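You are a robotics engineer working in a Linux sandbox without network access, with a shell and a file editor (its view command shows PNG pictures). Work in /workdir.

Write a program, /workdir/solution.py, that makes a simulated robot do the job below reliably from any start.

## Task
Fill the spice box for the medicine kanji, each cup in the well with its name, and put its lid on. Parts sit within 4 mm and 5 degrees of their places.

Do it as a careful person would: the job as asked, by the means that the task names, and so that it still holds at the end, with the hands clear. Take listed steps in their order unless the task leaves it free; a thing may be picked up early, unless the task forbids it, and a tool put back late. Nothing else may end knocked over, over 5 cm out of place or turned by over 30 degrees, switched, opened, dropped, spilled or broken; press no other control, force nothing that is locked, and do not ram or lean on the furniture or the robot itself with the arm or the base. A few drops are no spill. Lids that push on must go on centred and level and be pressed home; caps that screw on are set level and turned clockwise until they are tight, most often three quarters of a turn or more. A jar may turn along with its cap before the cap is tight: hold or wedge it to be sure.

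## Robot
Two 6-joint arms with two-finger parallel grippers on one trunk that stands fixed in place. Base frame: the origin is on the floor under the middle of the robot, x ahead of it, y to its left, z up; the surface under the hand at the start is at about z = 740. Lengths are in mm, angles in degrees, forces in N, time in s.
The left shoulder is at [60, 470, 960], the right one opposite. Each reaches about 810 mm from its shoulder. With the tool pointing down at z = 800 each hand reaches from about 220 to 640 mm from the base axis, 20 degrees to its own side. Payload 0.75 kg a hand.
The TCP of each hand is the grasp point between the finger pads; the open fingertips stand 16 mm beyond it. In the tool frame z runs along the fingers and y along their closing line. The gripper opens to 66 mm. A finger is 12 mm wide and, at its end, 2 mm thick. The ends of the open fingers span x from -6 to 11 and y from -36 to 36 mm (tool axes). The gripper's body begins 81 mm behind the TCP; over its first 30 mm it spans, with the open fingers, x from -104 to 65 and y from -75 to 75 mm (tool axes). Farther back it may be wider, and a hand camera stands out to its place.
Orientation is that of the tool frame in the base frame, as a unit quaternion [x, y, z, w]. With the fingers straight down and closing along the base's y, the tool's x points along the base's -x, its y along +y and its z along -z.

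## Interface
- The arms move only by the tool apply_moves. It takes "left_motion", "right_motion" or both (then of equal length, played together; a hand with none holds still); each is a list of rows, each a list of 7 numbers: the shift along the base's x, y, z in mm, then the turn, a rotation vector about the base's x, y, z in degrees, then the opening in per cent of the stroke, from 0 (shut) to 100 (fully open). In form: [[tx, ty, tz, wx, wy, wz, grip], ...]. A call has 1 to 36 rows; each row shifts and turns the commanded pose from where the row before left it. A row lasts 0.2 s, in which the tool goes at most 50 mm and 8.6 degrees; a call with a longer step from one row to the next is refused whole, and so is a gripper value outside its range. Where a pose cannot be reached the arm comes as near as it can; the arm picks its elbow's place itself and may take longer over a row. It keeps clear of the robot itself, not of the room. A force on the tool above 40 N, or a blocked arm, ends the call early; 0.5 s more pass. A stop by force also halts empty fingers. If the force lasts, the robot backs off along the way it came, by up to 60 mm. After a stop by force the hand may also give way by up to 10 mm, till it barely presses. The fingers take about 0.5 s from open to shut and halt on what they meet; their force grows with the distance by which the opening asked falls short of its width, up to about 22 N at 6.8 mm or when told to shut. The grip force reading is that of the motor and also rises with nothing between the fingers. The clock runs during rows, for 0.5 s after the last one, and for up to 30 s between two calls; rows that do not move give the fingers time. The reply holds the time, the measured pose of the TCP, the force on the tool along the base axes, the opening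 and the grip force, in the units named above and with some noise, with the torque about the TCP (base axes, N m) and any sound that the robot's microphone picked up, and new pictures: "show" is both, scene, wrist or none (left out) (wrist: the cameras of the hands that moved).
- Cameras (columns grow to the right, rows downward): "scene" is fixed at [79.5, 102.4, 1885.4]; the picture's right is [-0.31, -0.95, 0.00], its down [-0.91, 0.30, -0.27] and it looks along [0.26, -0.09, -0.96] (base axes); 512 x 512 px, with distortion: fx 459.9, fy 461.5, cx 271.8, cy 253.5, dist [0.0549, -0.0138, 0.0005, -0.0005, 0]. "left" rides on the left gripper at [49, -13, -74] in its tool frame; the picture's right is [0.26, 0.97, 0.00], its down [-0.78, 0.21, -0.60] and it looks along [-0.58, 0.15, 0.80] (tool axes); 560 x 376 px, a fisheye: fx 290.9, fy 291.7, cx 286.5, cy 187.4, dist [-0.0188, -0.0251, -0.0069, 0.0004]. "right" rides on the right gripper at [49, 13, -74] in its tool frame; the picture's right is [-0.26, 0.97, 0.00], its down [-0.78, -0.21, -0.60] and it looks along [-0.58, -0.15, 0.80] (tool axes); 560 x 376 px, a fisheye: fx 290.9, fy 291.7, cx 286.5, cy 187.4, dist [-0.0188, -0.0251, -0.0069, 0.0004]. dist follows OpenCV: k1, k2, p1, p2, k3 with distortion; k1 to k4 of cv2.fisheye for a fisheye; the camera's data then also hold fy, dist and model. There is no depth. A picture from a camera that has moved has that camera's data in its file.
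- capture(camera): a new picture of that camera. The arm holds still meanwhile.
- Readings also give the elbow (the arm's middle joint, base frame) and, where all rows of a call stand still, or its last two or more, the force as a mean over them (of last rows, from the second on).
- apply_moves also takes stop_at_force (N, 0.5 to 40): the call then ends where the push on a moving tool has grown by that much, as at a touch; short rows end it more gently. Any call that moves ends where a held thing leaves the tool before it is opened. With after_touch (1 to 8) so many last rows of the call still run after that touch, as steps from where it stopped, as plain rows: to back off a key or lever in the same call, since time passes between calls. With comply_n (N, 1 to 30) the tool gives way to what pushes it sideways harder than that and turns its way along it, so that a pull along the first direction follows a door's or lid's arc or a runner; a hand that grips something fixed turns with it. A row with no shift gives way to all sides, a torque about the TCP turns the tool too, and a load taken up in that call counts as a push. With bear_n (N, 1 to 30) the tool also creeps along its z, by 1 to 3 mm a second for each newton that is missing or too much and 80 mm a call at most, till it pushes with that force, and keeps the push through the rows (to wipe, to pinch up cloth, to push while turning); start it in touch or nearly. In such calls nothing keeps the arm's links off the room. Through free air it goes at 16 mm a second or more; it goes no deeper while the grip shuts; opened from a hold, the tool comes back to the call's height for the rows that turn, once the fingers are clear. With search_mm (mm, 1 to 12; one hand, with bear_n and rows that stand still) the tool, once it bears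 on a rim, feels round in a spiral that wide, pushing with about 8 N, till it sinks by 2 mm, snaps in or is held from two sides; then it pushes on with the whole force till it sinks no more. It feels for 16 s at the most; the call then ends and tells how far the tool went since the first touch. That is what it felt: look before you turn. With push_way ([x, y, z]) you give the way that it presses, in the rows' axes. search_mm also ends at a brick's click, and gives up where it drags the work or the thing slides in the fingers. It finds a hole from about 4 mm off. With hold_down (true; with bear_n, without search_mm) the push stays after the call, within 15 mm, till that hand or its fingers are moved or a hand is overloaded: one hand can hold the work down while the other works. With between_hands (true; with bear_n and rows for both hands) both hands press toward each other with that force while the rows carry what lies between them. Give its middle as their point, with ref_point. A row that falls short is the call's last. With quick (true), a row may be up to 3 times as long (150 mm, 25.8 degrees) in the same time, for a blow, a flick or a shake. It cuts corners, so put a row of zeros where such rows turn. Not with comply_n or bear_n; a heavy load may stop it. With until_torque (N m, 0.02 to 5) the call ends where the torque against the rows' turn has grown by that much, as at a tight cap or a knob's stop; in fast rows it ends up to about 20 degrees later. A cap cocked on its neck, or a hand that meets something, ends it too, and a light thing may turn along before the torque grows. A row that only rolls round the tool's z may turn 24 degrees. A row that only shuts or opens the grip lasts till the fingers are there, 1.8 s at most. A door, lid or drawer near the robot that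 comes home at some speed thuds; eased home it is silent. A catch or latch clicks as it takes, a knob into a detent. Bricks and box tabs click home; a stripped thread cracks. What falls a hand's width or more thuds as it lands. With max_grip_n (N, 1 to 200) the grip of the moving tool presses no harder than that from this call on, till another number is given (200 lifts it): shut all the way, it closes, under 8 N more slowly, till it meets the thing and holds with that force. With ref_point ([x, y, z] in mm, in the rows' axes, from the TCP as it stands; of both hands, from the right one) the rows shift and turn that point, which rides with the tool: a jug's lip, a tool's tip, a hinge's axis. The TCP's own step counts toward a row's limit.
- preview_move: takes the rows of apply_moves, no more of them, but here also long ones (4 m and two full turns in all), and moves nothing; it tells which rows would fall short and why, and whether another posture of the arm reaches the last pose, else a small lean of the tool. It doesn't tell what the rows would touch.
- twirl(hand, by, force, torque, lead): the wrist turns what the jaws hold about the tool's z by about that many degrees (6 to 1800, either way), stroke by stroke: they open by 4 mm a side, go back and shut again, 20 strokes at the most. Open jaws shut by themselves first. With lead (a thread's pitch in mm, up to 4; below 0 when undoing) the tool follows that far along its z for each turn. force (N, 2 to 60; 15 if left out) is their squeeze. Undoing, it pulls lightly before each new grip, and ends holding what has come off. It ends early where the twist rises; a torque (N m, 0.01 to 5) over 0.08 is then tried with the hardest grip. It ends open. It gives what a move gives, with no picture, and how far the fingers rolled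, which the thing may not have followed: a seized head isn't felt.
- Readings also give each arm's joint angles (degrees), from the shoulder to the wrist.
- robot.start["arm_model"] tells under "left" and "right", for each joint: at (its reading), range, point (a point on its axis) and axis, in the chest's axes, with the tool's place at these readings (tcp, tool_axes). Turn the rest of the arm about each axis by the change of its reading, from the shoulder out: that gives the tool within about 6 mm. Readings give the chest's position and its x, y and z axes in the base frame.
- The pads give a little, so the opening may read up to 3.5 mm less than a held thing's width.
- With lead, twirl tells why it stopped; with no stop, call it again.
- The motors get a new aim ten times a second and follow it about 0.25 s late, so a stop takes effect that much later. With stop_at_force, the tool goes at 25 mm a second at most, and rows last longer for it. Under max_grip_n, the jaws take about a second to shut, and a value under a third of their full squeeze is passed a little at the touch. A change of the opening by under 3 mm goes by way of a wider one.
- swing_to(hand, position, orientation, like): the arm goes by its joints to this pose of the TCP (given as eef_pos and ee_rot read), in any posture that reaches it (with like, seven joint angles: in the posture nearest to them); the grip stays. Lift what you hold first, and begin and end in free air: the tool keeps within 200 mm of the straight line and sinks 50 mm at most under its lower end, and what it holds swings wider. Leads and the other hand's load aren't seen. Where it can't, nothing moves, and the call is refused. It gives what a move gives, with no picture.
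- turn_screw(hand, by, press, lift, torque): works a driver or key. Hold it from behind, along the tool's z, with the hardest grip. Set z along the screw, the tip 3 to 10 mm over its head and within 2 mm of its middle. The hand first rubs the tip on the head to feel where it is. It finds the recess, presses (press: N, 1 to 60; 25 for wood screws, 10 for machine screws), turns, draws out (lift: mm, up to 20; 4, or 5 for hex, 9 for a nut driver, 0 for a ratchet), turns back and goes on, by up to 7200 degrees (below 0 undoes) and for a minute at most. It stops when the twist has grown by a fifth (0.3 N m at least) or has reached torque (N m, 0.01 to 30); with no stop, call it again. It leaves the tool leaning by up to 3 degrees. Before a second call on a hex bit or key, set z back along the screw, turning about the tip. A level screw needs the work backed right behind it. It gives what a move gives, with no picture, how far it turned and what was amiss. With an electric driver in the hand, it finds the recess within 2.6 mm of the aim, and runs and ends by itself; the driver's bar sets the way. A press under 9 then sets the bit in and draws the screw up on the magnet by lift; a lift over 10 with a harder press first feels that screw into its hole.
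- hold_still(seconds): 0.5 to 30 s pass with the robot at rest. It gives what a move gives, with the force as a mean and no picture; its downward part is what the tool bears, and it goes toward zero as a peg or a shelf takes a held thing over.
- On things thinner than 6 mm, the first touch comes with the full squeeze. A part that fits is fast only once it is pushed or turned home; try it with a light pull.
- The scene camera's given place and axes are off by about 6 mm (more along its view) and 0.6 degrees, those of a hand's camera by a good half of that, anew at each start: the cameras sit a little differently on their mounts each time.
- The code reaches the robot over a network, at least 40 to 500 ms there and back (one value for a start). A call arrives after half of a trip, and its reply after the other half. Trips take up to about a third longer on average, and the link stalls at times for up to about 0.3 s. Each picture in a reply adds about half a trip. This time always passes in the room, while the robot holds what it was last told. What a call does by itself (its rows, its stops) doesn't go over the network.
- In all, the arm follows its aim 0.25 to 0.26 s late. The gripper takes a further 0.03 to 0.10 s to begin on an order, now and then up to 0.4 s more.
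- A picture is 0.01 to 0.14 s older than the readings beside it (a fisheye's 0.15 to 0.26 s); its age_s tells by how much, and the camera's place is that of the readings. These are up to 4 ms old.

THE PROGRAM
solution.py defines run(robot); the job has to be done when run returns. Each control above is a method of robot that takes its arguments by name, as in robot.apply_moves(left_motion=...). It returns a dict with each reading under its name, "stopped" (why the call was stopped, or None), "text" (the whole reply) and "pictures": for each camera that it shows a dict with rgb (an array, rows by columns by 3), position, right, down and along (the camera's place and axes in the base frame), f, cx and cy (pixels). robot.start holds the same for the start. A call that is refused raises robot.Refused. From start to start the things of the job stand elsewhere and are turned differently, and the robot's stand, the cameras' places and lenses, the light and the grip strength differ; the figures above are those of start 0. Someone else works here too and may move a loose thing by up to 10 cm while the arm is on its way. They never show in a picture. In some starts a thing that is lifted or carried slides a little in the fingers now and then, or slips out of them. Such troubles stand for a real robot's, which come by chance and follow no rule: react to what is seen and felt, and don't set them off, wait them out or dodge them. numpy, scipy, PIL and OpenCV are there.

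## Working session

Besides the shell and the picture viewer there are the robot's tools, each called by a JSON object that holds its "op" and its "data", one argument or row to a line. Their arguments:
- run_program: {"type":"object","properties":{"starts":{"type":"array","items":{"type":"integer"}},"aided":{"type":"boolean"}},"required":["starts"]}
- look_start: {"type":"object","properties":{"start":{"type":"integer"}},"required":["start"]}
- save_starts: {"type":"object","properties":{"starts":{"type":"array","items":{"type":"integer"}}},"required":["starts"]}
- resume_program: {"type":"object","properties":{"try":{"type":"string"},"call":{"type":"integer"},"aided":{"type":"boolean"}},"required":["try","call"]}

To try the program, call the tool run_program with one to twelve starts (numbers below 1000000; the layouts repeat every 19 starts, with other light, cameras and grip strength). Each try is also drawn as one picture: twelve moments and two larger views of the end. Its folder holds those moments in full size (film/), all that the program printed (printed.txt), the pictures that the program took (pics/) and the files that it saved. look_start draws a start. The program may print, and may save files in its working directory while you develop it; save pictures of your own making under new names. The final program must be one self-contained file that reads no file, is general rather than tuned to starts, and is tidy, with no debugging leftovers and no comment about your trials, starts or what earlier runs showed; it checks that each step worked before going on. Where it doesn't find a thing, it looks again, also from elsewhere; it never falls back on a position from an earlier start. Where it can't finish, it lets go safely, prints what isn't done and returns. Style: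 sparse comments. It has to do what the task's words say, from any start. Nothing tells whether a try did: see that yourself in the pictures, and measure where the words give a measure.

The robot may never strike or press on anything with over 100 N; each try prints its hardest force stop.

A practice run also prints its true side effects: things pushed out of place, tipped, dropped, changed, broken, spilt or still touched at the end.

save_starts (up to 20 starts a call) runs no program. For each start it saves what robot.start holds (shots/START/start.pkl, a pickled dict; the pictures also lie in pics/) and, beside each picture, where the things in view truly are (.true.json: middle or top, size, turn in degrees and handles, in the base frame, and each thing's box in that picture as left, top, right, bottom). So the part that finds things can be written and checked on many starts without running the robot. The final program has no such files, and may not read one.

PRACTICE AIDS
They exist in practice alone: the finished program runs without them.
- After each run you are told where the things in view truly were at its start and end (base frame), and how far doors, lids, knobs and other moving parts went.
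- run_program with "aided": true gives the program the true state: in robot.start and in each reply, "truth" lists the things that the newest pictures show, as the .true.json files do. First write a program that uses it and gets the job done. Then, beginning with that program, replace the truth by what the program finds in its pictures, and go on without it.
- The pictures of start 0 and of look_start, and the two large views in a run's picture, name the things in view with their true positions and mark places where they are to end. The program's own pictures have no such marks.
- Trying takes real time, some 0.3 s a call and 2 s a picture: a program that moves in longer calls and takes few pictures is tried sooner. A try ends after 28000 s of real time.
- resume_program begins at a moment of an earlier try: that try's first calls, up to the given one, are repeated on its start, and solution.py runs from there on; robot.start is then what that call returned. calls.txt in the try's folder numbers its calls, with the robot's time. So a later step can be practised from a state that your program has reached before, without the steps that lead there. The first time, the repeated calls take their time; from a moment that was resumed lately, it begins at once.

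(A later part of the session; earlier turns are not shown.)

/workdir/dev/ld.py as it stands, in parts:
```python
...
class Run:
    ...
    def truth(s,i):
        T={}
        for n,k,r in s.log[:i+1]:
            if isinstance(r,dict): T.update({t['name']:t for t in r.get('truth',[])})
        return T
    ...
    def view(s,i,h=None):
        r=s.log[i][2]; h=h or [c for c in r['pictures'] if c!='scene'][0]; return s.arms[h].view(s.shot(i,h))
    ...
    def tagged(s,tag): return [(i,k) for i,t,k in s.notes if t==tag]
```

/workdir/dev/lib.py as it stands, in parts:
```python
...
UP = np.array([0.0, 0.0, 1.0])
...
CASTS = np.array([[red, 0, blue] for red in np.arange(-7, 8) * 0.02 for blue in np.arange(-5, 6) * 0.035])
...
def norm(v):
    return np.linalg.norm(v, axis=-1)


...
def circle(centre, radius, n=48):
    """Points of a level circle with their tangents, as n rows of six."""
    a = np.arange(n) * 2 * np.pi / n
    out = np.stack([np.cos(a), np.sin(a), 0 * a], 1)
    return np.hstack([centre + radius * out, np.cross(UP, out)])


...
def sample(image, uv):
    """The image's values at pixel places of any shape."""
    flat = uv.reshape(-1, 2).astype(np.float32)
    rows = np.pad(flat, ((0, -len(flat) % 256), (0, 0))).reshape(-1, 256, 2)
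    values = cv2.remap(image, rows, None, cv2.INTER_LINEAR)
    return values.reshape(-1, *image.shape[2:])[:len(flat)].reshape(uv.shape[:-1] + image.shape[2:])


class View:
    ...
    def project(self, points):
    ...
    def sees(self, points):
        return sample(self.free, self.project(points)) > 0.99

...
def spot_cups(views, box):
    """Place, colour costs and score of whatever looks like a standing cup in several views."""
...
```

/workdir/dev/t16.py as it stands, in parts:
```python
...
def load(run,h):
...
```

View /workdir/v/a.png

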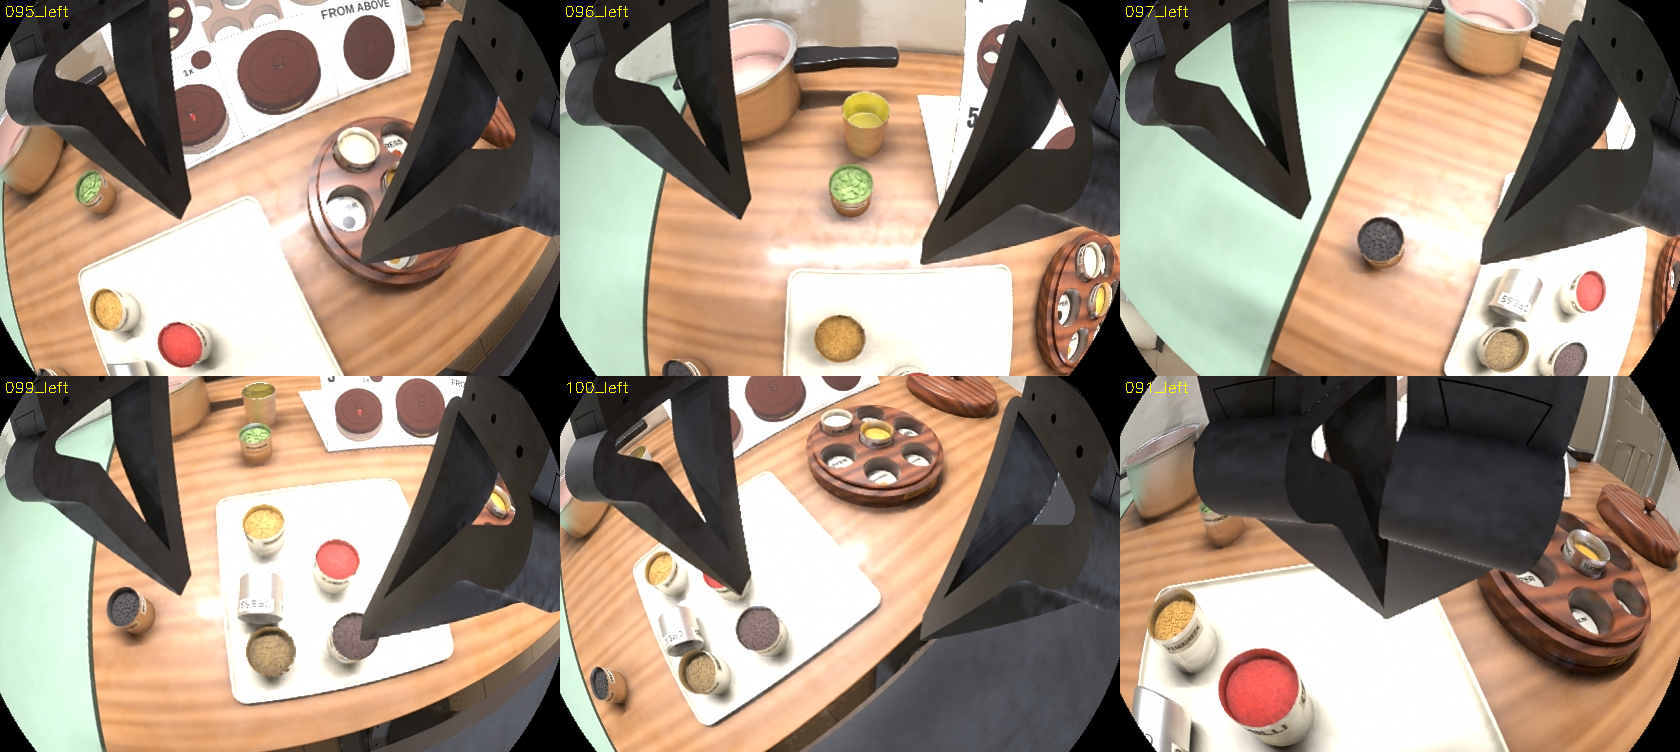

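```bash
cd /workdir; cat > dev/u16.py <<'E'
from ld import *
import glob
for d in sorted(glob.glob('runs/012_*')+glob.glob('runs/009_*')+glob.glob('runs/011_*')):
    R=Run(d); sv=R.tagged('survey')
    for g in range(0,len(sv)-4,5):
        views=[R.view(i,'left') for i,k in sv[g:g+5]]; T=R.truth(sv[g+4][0])
        for top,costs,score in spot_cups(views,np.array(T['spice box']['centre'])):
            n=min(T,key=lambda n:norm((np.array(T[n]['centre'])-top)[:2])); dd=norm((np.array(T[n]['centre'])-top)[:2])
            if dd>12 or n in('paste cup','turmeric cup','fenugreek cup'):
                cols=[]
                for v in views:
                    disc=np.vstack([circle(top-7*UP,r,16)[:,:3] for r in (3,6,9,12)]); px=sample(v.rgb,v.project(disc))[v.sees(disc)]
                    if len(px)>30: cols.append(np.median(px,0).astype(int).tolist())
                c=(costs+(norm(CASTS/0.07)**2)[:,None]).min(0)
                if n!='fenugreek cup' or c[0]<c[5]+4: print(d[5:],g,n,int(dd),top[:2].astype(int),round(float(score),2),'tur %.1f fen %.1f min %.1f'%(c[0],c[5],c.min()),cols[:3])
E
python3 dev/u16.py
```

```text
009_start1 0 turmeric cup 11 [408 115] 0.86 tur 8.6 fen 6.6 min 6.6 [[231, 188, 88], [229, 211, 125], [234, 223, 141]]
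009_start1 0 ginger cup 12 [323 115] 0.69 tur 38.5 fen 22.9 min 1.8 [[232, 222, 197], [234, 235, 239]]
009_start1 0 paste cup 35 [731 207] 0.44 tur 8.0 fen 22.4 min 8.0 [[157, 129, 46], [196, 147, 98]]
009_start1 0 leaflet 169 [828 -37] 0.41 tur 40.0 fen 30.4 min 1.6 [[112, 87, 76]]
009_start1 0 small cooker 41 [779 284] 0.37 tur 30.5 fen 7.1 min 5.1 [[191, 131, 89], [230, 164, 116]]
009_start1 0 leaflet 190 [828   8] 0.35 tur 40.0 fen 25.1 min 1.7 [[127, 99, 87]]
009_start1 5 ginger cup 12 [347  86] 0.64 tur 40.0 fen 19.8 min 1.6 [[220, 200, 170], [254, 254, 254]]
009_start1 5 paste cup 33 [730 208] 0.37 tur 6.4 fen 19.5 min 6.4 [[167, 141, 49], [191, 142, 96]]
009_start1 5 small cooker 41 [779 284] 0.36 tur 30.5 fen 6.6 min 5.0 [[197, 135, 92], [225, 160, 113]]
009_start1 10 ginger cup 12 [347  86] 0.65 tur 40.0 fen 20.2 min 2.8 [[217, 197, 166], [237, 238, 242]]
009_start1 10 paste cup 32 [728 210] 0.4 tur 7.8 fen 27.4 min 7.8 [[169, 141, 49], [174, 124, 82]]
009_start1 10 small cooker 41 [781 284] 0.34 tur 29.7 fen 6.5 min 4.9 [[199, 138, 94], [202, 143, 101]]
009_start1 15 ginger cup 12 [347  86] 0.64 tur 40.0 fen 18.1 min 1.5 [[234, 213, 180], [255, 254, 254]]
009_start1 15 paste cup 34 [730 208] 0.42 tur 6.8 fen 24.7 min 6.8 [[183, 150, 50], [217, 164, 110]]
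009_start1 15 small cooker 42 [781 282] 0.33 tur 29.9 fen 6.0 min 5.5 [[217, 150, 104], [248, 177, 126]]
009_start10 0 turmeric cup 1 [636 252] 0.68 tur 2.5 fen 13.9 min 2.5 [[254, 198, 78], [234, 169, 68]]
009_start10 0 paste cup 24 [770 258] 0.49 tur 16.0 fen 37.9 min 16.0 [[158, 126, 37], [162, 114, 74]]
009_start10 0 paste cup 88 [735 177] 0.4 tur 35.6 fen 17.5 min 1.1 [[233, 214, 201], [251, 245, 241]]
009_start10 0 leaflet 114 [801  60] 0.36 tur 40.0 fen 40.0 min 3.3 [[115, 69, 57], [237, 225, 219]]
009_start10 5 paste cup 23 [769 258] 0.56 tur 20.0 fen 39.4 min 20.0 [[138, 110, 32], [147, 100, 68]]
009_start10 5 paste cup 90 [732 176] 0.37 tur 40.0 fen 26.6 min 1.1 [[229, 223, 220]]
009_start10 5 leaflet 116 [804  60] 0.35 tur 40.0 fen 40.0 min 4.9 [[106, 63, 52], [235, 226, 220]]
009_start5 0 turmeric cup 3 [433 152] 0.92 tur 1.8 fen 10.1 min 1.8 [[254, 248, 113], [254, 220, 92], [254, 212, 97]]
009_start5 0 fenugreek cup 2 [641 305] 0.74 tur 4.0 fen 2.8 min 2.8 [[254, 194, 98], [226, 163, 81]]
009_start5 0 paste cup 27 [774 258] 0.56 tur 4.4 fen 25.9 min 4.4 [[174, 144, 51], [161, 113, 75]]
009_start5 0 leaflet 113 [789  75] 0.36 tur 40.0 fen 29.5 min 2.3 [[142, 89, 71]]
009_start5 0 small cooker 45 [825 330] 0.34 tur 21.4 fen 6.4 min 6.4 [[204, 135, 81]]
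009_start5 0 mustard cup 106 [306 147] 0.34 tur 36.1 fen 17.1 min 0.9 [[253, 253, 235], [254, 254, 254]]
009_start5 0 paste cup 77 [723 190] 0.33 tur 35.7 fen 17.5 min 1.2 [[255, 249, 224], [247, 244, 241]]
009_start5 5 fenugreek cup 1 [640 305] 0.77 tur 5.1 fen 2.9 min 2.9 [[245, 178, 90], [241, 176, 90]]
009_start5 5 paste cup 26 [772 258] 0.54 tur 6.2 fen 28.8 min 6.2 [[164, 135, 47], [172, 119, 74]]
009_start5 5 leaflet 113 [792  72] 0.36 tur 40.0 fen 40.0 min 3.1 [[124, 78, 63]]
009_start5 5 small cooker 46 [825 329] 0.35 tur 23.0 fen 7.5 min 7.5 [[190, 125, 75]]
009_start5 5 paste cup 77 [723 191] 0.35 tur 35.8 fen 17.0 min 0.9 [[248, 230, 207], [255, 254, 253]]
009_start5 5 mustard cup 106 [303 149] 0.33 tur 36.1 fen 17.1 min 0.9 [[202, 137, 89], [254, 254, 254]]
009_start8 0 turmeric cup 6 [391  45] 0.83 tur 1.3 fen 8.1 min 1.3 [[231, 174, 76]]
009_start8 0 paste cup 21 [718 161] 0.44 tur 21.7 fen 31.2 min 21.7 [[160, 130, 35], [131, 100, 42]]
009_start8 0 small cooker 69 [817 215] 0.35 tur 40.0 fen 40.0 min 2.7 [[62, 55, 52]]
009_start8 5 cress cup 15 [579 221] 0.66 tur 40.0 fen 40.0 min 0.6 [[157, 87, 74]]
009_start8 5 paste cup 28 [723 153] 0.52 tur 10.0 fen 16.1 min 10.0 [[171, 140, 41], [130, 99, 42]]
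009_start8 5 small cooker 68 [817 216] 0.37 tur 40.0 fen 40.0 min 3.4 [[58, 51, 48]]
009_start8 5 cumin cup 42 [319 179] 0.33 tur 33.5 fen 17.3 min 0.7 [[242, 220, 195], [253, 243, 233]]
012_start0 0 turmeric cup 3 [399  68] 0.78 tur 0.6 fen 7.8 min 0.6 [[241, 187, 82]]
012_start0 0 paste cup 35 [732 161] 0.45 tur 16.8 fen 10.4 min 10.4 [[117, 94, 48]]
012_start0 0 leaflet 148 [811 -64] 0.39 tur 40.0 fen 21.9 min 4.0 [[133, 116, 100]]
012_start0 0 small cooker 75 [826 213] 0.38 tur 40.0 fen 40.0 min 2.6 [[60, 53, 51]]
012_start0 0 cress cup 61 [553 213] 0.37 tur 40.0 fen 24.0 min 12.5 [[129, 84, 53]]
012_start0 0 leaflet 95 [721 -43] 0.36 tur 40.0 fen 40.0 min 4.3 [[109, 69, 60], [239, 231, 222]]
012_start0 0 fenugreek cup 110 [592  48] 0.34 tur 40.0 fen 40.0 min 6.6 [[97, 62, 52], [98, 64, 54]]
012_start0 0 leaflet 187 [818  -4] 0.33 tur 40.0 fen 20.8 min 3.6 [[139, 120, 103]]
012_start0 5 paste cup 34 [730 155] 0.5 tur 11.0 fen 18.6 min 11.0 [[119, 96, 40]]
012_start0 5 small cooker 75 [826 213] 0.38 tur 40.0 fen 40.0 min 3.0 [[58, 52, 50]]
012_start0 5 leaflet 151 [817 -68] 0.35 tur 40.0 fen 21.3 min 4.1 [[143, 124, 108]]
012_start0 5 leaflet 94 [724 -46] 0.35 tur 40.0 fen 40.0 min 3.8 [[116, 74, 65], [237, 229, 221]]
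012_start0 5 leaflet 107 [592 -62] 0.33 tur 40.0 fen 40.0 min 7.0 [[91, 63, 56], [85, 59, 52]]
012_start0 5 fenugreek cup 110 [591  47] 0.33 tur 40.0 fen 40.0 min 6.1 [[103, 66, 56], [94, 62, 53]]
012_start0 5 leaflet 171 [814 -23] 0.33 tur 40.0 fen 21.2 min 2.3 [[126, 102, 86]]
012_start1 0 turmeric cup 10 [407 114] 0.86 tur 8.9 fen 6.8 min 6.8 [[231, 187, 88], [229, 211, 125], [234, 221, 139]]
012_start1 0 paste cup 32 [728 208] 0.43 tur 8.4 fen 28.9 min 8.4 [[160, 131, 46], [197, 143, 94]]
012_start1 0 leaflet 167 [826 -38] 0.41 tur 40.0 fen 25.9 min 1.3 [[128, 105, 94]]
012_start1 0 leaflet 187 [825   8] 0.35 tur 40.0 fen 25.4 min 1.3 [[127, 103, 91]]
012_start1 0 small cooker 42 [780 282] 0.35 tur 31.0 fen 7.2 min 4.9 [[190, 131, 89], [228, 162, 115]]
012_start1 5 turmeric cup 10 [476 143] 0.9 tur 9.9 fen 3.5 min 3.5 [[250, 215, 113], [240, 222, 132], [255, 238, 146]]
012_start1 5 leaflet 167 [826 -37] 0.42 tur 40.0 fen 23.6 min 4.0 [[143, 124, 110]]
012_start1 5 paste cup 30 [727 210] 0.4 tur 3.3 fen 15.3 min 3.3 [[175, 147, 54], [197, 144, 96]]
012_start1 5 small cooker 44 [780 281] 0.35 tur 29.3 fen 6.1 min 4.8 [[201, 139, 95], [227, 161, 114]]
012_start1 5 leaflet 189 [826   8] 0.35 tur 40.0 fen 21.6 min 4.7 [[161, 137, 122]]
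012_start10 0 turmeric cup 1 [634 254] 0.68 tur 3.0 fen 14.9 min 3.0 [[254, 200, 80], [231, 166, 66]]
012_start10 0 paste cup 24 [771 260] 0.55 tur 17.3 fen 40.0 min 17.3 [[161, 126, 36], [159, 107, 63]]
012_start10 0 leaflet 118 [802  63] 0.36 tur 40.0 fen 40.0 min 3.5 [[113, 68, 57], [235, 223, 218]]
012_start10 5 paste cup 24 [771 260] 0.52 tur 7.9 fen 23.6 min 7.9 [[136, 110, 41], [149, 101, 65]]
012_start10 5 leaflet 117 [801  63] 0.37 tur 40.0 fen 40.0 min 3.1 [[117, 70, 59], [225, 211, 206]]
012_start10 5 paste cup 86 [734 179] 0.36 tur 40.0 fen 26.7 min 1.1 [[229, 223, 221]]
012_start10 10 paste cup 23 [769 259] 0.5 tur 6.2 fen 16.1 min 6.2 [[141, 116, 49], [137, 92, 60]]
012_start10 10 leaflet 116 [801  62] 0.37 tur 40.0 fen 40.0 min 3.1 [[116, 70, 58], [224, 208, 202]]
012_start10 10 paste cup 87 [733 179] 0.35 tur 40.0 fen 40.0 min 1.3 [[212, 206, 204]]
012_start11 0 turmeric cup 4 [432 159] 0.89 tur 0.7 fen 7.9 min 0.7 [[244, 195, 87], [235, 182, 77], [228, 178, 82]]
012_start11 0 paste cup 22 [769 266] 0.56 tur 7.6 fen 23.7 min 7.6 [[143, 119, 43], [169, 123, 94]]
012_start11 0 leaflet 114 [772  62] 0.38 tur 40.0 fen 40.0 min 6.7 [[109, 72, 70], [255, 254, 254], [244, 239, 240]]
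012_start11 0 paste cup 31 [718 279] 0.33 tur 35.8 fen 12.6 min 8.0 [[153, 102, 68], [171, 118, 84]]
012_start11 5 paste cup 22 [769 266] 0.56 tur 7.5 fen 27.3 min 7.5 [[153, 128, 45], [157, 115, 87]]
012_start11 5 mustard cup 229 [241  41] 0.42 tur 40.0 fen 21.5 min 4.1 [[147, 126, 110], [83, 69, 58]]
012_start11 5 leaflet 115 [775  60] 0.38 tur 40.0 fen 40.0 min 6.5 [[115, 77, 74], [247, 244, 246]]
012_start11 5 small cooker 39 [822 336] 0.34 tur 34.6 fen 8.9 min 5.2 [[185, 127, 88], [170, 118, 84]]
012_start11 5 paste cup 31 [719 279] 0.34 tur 33.0 fen 10.6 min 7.4 [[167, 111, 74], [156, 106, 72]]
012_start2 0 turmeric cup 2 [451 144] 0.92 tur 5.1 fen 3.8 min 3.8 [[237, 205, 107], [252, 214, 107], [247, 197, 97]]
012_start2 0 paste cup 21 [768 263] 0.58 tur 5.8 fen 23.0 min 5.8 [[148, 124, 46], [178, 132, 90]]
012_start2 0 ginger cup 164 [243  38] 0.38 tur 40.0 fen 15.9 min 2.3 [[156, 132, 109], [109, 90, 73]]
012_start2 0 small cooker 156 [826 531] 0.36 tur 31.6 fen 8.1 min 4.4 [[171, 190, 167], [175, 121, 83]]
012_start2 0 leaflet 119 [799  89] 0.35 tur 40.0 fen 40.0 min 4.7 [[118, 78, 70]]
012_start2 0 small cooker 44 [818 332] 0.34 tur 27.6 fen 6.7 min 5.9 [[185, 127, 84]]
012_start4 0 turmeric cup 0 [393 149] 0.92 tur 3.9 fen 16.6 min 3.9 [[213, 162, 61], [239, 191, 80], [242, 205, 96]]
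012_start4 0 paste cup 18 [715 264] 0.45 tur 6.0 fen 12.9 min 6.0 [[143, 124, 54], [154, 116, 77]]
012_start4 0 paste cup 133 [823 222] 0.4 tur 40.0 fen 40.0 min 3.2 [[54, 51, 49]]
012_start4 0 leaflet 117 [731  95] 0.35 tur 40.0 fen 38.7 min 10.5 [[94, 62, 53], [238, 235, 222]]
012_start4 0 paste cup 37 [663 281] 0.34 tur 32.9 fen 13.1 min 10.6 [[136, 92, 56], [151, 106, 68]]
012_start4 0 leaflet 184 [833  93] 0.34 tur 40.0 fen 40.0 min 4.3 [[92, 71, 58]]
012_start4 0 small cooker 64 [828 330] 0.33 tur 40.0 fen 40.0 min 3.8 [[52, 49, 47]]
012_start4 0 mustard cup 101 [271 135] 0.33 tur 31.5 fen 16.3 min 0.6 [[235, 234, 221], [242, 241, 228]]
012_start4 5 paste cup 18 [715 263] 0.46 tur 5.8 fen 13.2 min 5.8 [[148, 133, 59], [149, 112, 76]]
012_start4 5 paste cup 135 [825 221] 0.41 tur 40.0 fen 40.0 min 3.0 [[55, 52, 50]]
012_start4 5 paste cup 36 [661 275] 0.35 tur 32.0 fen 13.0 min 10.4 [[139, 93, 57], [146, 105, 67]]
012_start4 5 leaflet 117 [733  94] 0.34 tur 40.0 fen 39.0 min 9.6 [[101, 67, 57], [228, 226, 213]]
012_start4 10 paste cup 17 [714 264] 0.46 tur 6.5 fen 13.5 min 6.5 [[137, 120, 53], [159, 117, 80]]
012_start4 10 paste cup 132 [822 222] 0.39 tur 40.0 fen 40.0 min 7.5 [[45, 41, 39]]
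012_start4 10 paste cup 36 [662 275] 0.37 tur 34.2 fen 13.9 min 12.0 [[136, 91, 55], [156, 110, 71]]
012_start4 10 mustard cup 100 [273 135] 0.34 tur 35.9 fen 17.0 min 0.9 [[235, 234, 221], [254, 254, 254]]
012_start4 10 leaflet 116 [732  94] 0.34 tur 40.0 fen 38.8 min 12.8 [[83, 54, 46], [237, 235, 222]]
012_start5 0 turmeric cup 3 [432 151] 0.91 tur 1.8 fen 9.8 min 1.8 [[254, 250, 114], [254, 219, 93], [254, 218, 102]]
012_start5 0 fenugreek cup 1 [640 305] 0.73 tur 4.4 fen 2.7 min 2.7 [[254, 195, 99], [226, 163, 82]]
012_start5 0 paste cup 26 [772 258] 0.55 tur 3.9 fen 23.6 min 3.9 [[174, 143, 52], [162, 114, 73]]
012_start5 0 paste cup 79 [721 189] 0.38 tur 35.2 fen 17.3 min 1.1 [[255, 249, 223], [247, 244, 240]]
012_start5 0 leaflet 111 [786  74] 0.37 tur 40.0 fen 28.2 min 2.5 [[142, 90, 73], [248, 242, 235]]
012_start5 0 small cooker 46 [825 329] 0.35 tur 20.2 fen 6.0 min 6.0 [[208, 138, 82]]
012_start5 0 mustard cup 106 [306 147] 0.33 tur 36.2 fen 17.1 min 0.9 [[254, 254, 240], [254, 254, 254]]
012_start6 0 turmeric cup 2 [386 195] 0.89 tur 3.8 fen 12.9 min 3.8 [[254, 205, 82], [255, 251, 139], [254, 252, 140]]
012_start6 0 paste cup 34 [731 316] 0.43 tur 10.1 fen 28.8 min 10.1 [[204, 179, 54], [167, 145, 60]]
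012_start6 0 paste cup 135 [828 281] 0.42 tur 40.0 fen 40.0 min 0.7 [[80, 78, 79]]
012_start6 0 small cooker 160 [790 585] 0.35 tur 30.2 fen 5.0 min 3.3 [[185, 190, 172], [208, 151, 106]]
012_start6 0 leaflet 125 [604 -79] 0.34 tur 40.0 fen 40.0 min 4.6 [[105, 74, 69], [110, 78, 72]]
012_start6 0 cardamom cup 154 [609 182] 0.33 tur 40.0 fen 33.3 min 4.8 [[127, 85, 76], [137, 92, 84]]
012_start6 5 paste cup 22 [718 320] 0.42 tur 2.8 fen 10.3 min 2.8 [[201, 181, 85], [197, 162, 105]]
012_start6 5 paste cup 135 [828 281] 0.41 tur 40.0 fen 40.0 min 0.7 [[67, 62, 62]]
012_start6 5 small cooker 160 [790 585] 0.37 tur 29.2 fen 4.7 min 3.6 [[216, 157, 110]]
012_start6 5 cardamom cup 154 [609 182] 0.34 tur 40.0 fen 31.1 min 5.2 [[121, 79, 72], [144, 98, 89]]
```

```bash
cd /workdir; grep -h "^box" runs/012_*/out.txt | cut -c1-150; python3 - <<'E'
import pickle,glob,numpy as np
for d in sorted(glob.glob('runs/012_*')):
    log,notes=pickle.load(open(d+'/log.pkl','rb'))
    print(d,[k['offsets'].round(1).tolist() for i,t,k in notes if t=='calibrated'])
E
```

```text
box [ 372.3 -181.1  780. ] 101.36526691023751 [-0.2  0.1] [ -7.2  18.4 -30.  -36.1 -16.3 -12.2]
box [427.4 -84.1 780. ] 19.230342529998325 [-2.3 -0.3] [ 15.  -19.1 -24.  -28.9 -27.3 -23.1]
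box [478.7 -60.9 780. ] 12.102866161317209 [0.3 0.4] [ 15.3 -18.5 -26.8 -27.3 -29.9 -27.8]
box [467.5 -61.8 780. ] 22.18974607821848 [ 1.  -0.9] [ 14.3 -20.2 -25.4 -29.2 -31.  -21.4]
box [450.5 -63.6 780. ] -63.72483012430831 [ 0.9 -0.3] [-12.7 -18.1 -29.5 -43.4  15.6 -12.2]
box [392.8 -63.3 780. ] 40.354349763360894 [0.1 0.4] [ 22.9 -25.3 -30.3 -26.1 -29.3 -25.1]
box [470.2 -39.2 780. ] 28.133684868468784 [-0.   0.6] [ 19.1 -24.2 -27.3 -29.2 -29.3 -27.5]
box [431.7  -8.2 780. ] 22.088342665548314 [0.9 1.6] [ 20.8 -19.9 -25.5 -26.8 -29.8 -25. ]
runs/012_start0 [[-0.2, 0.2, 0.4, -2.2, 0.4, -2.3], [-0.2, 0.2, 0.1, 2.1, -2.1, -4.9]]
runs/012_start1 [[0.3, 0.2, 0.1, -1.6, -3.2, 1.1], [-2.3, 0.2, -0.3, 4.6, -0.8, -0.6]]
runs/012_start10 [[-0.4, -0.0, 0.1, 0.8, 0.1, 0.9], [0.3, 0.7, -0.9, -1.7, 1.5, -4.1]]
runs/012_start11 [[0.9, 0.3, -0.1, -3.5, -0.6, -0.0], [1.0, 0.5, -0.4, -2.5, -1.0, -4.0]]
runs/012_start2 [[0.4, 0.3, -0.1, -1.3, -0.1, 0.4], [0.9, 0.5, -0.3, -2.6, -0.5, 0.6]]
runs/012_start4 [[-0.3, -0.0, 0.4, -0.1, 0.3, -1.4], [0.1, 0.3, -0.4, -0.6, 0.7, -1.6]]
runs/012_start5 [[-0.6, -0.1, 0.0, 1.7, -0.0, -1.5], [-0.0, -0.0, 0.2, -1.1, -0.1, -2.1]]
runs/012_start6 [[-1.6, 0.4, -0.7, 2.9, 1.4, 0.2], [0.9, 0.3, 0.1, -2.6, -2.1, 0.7]]
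```

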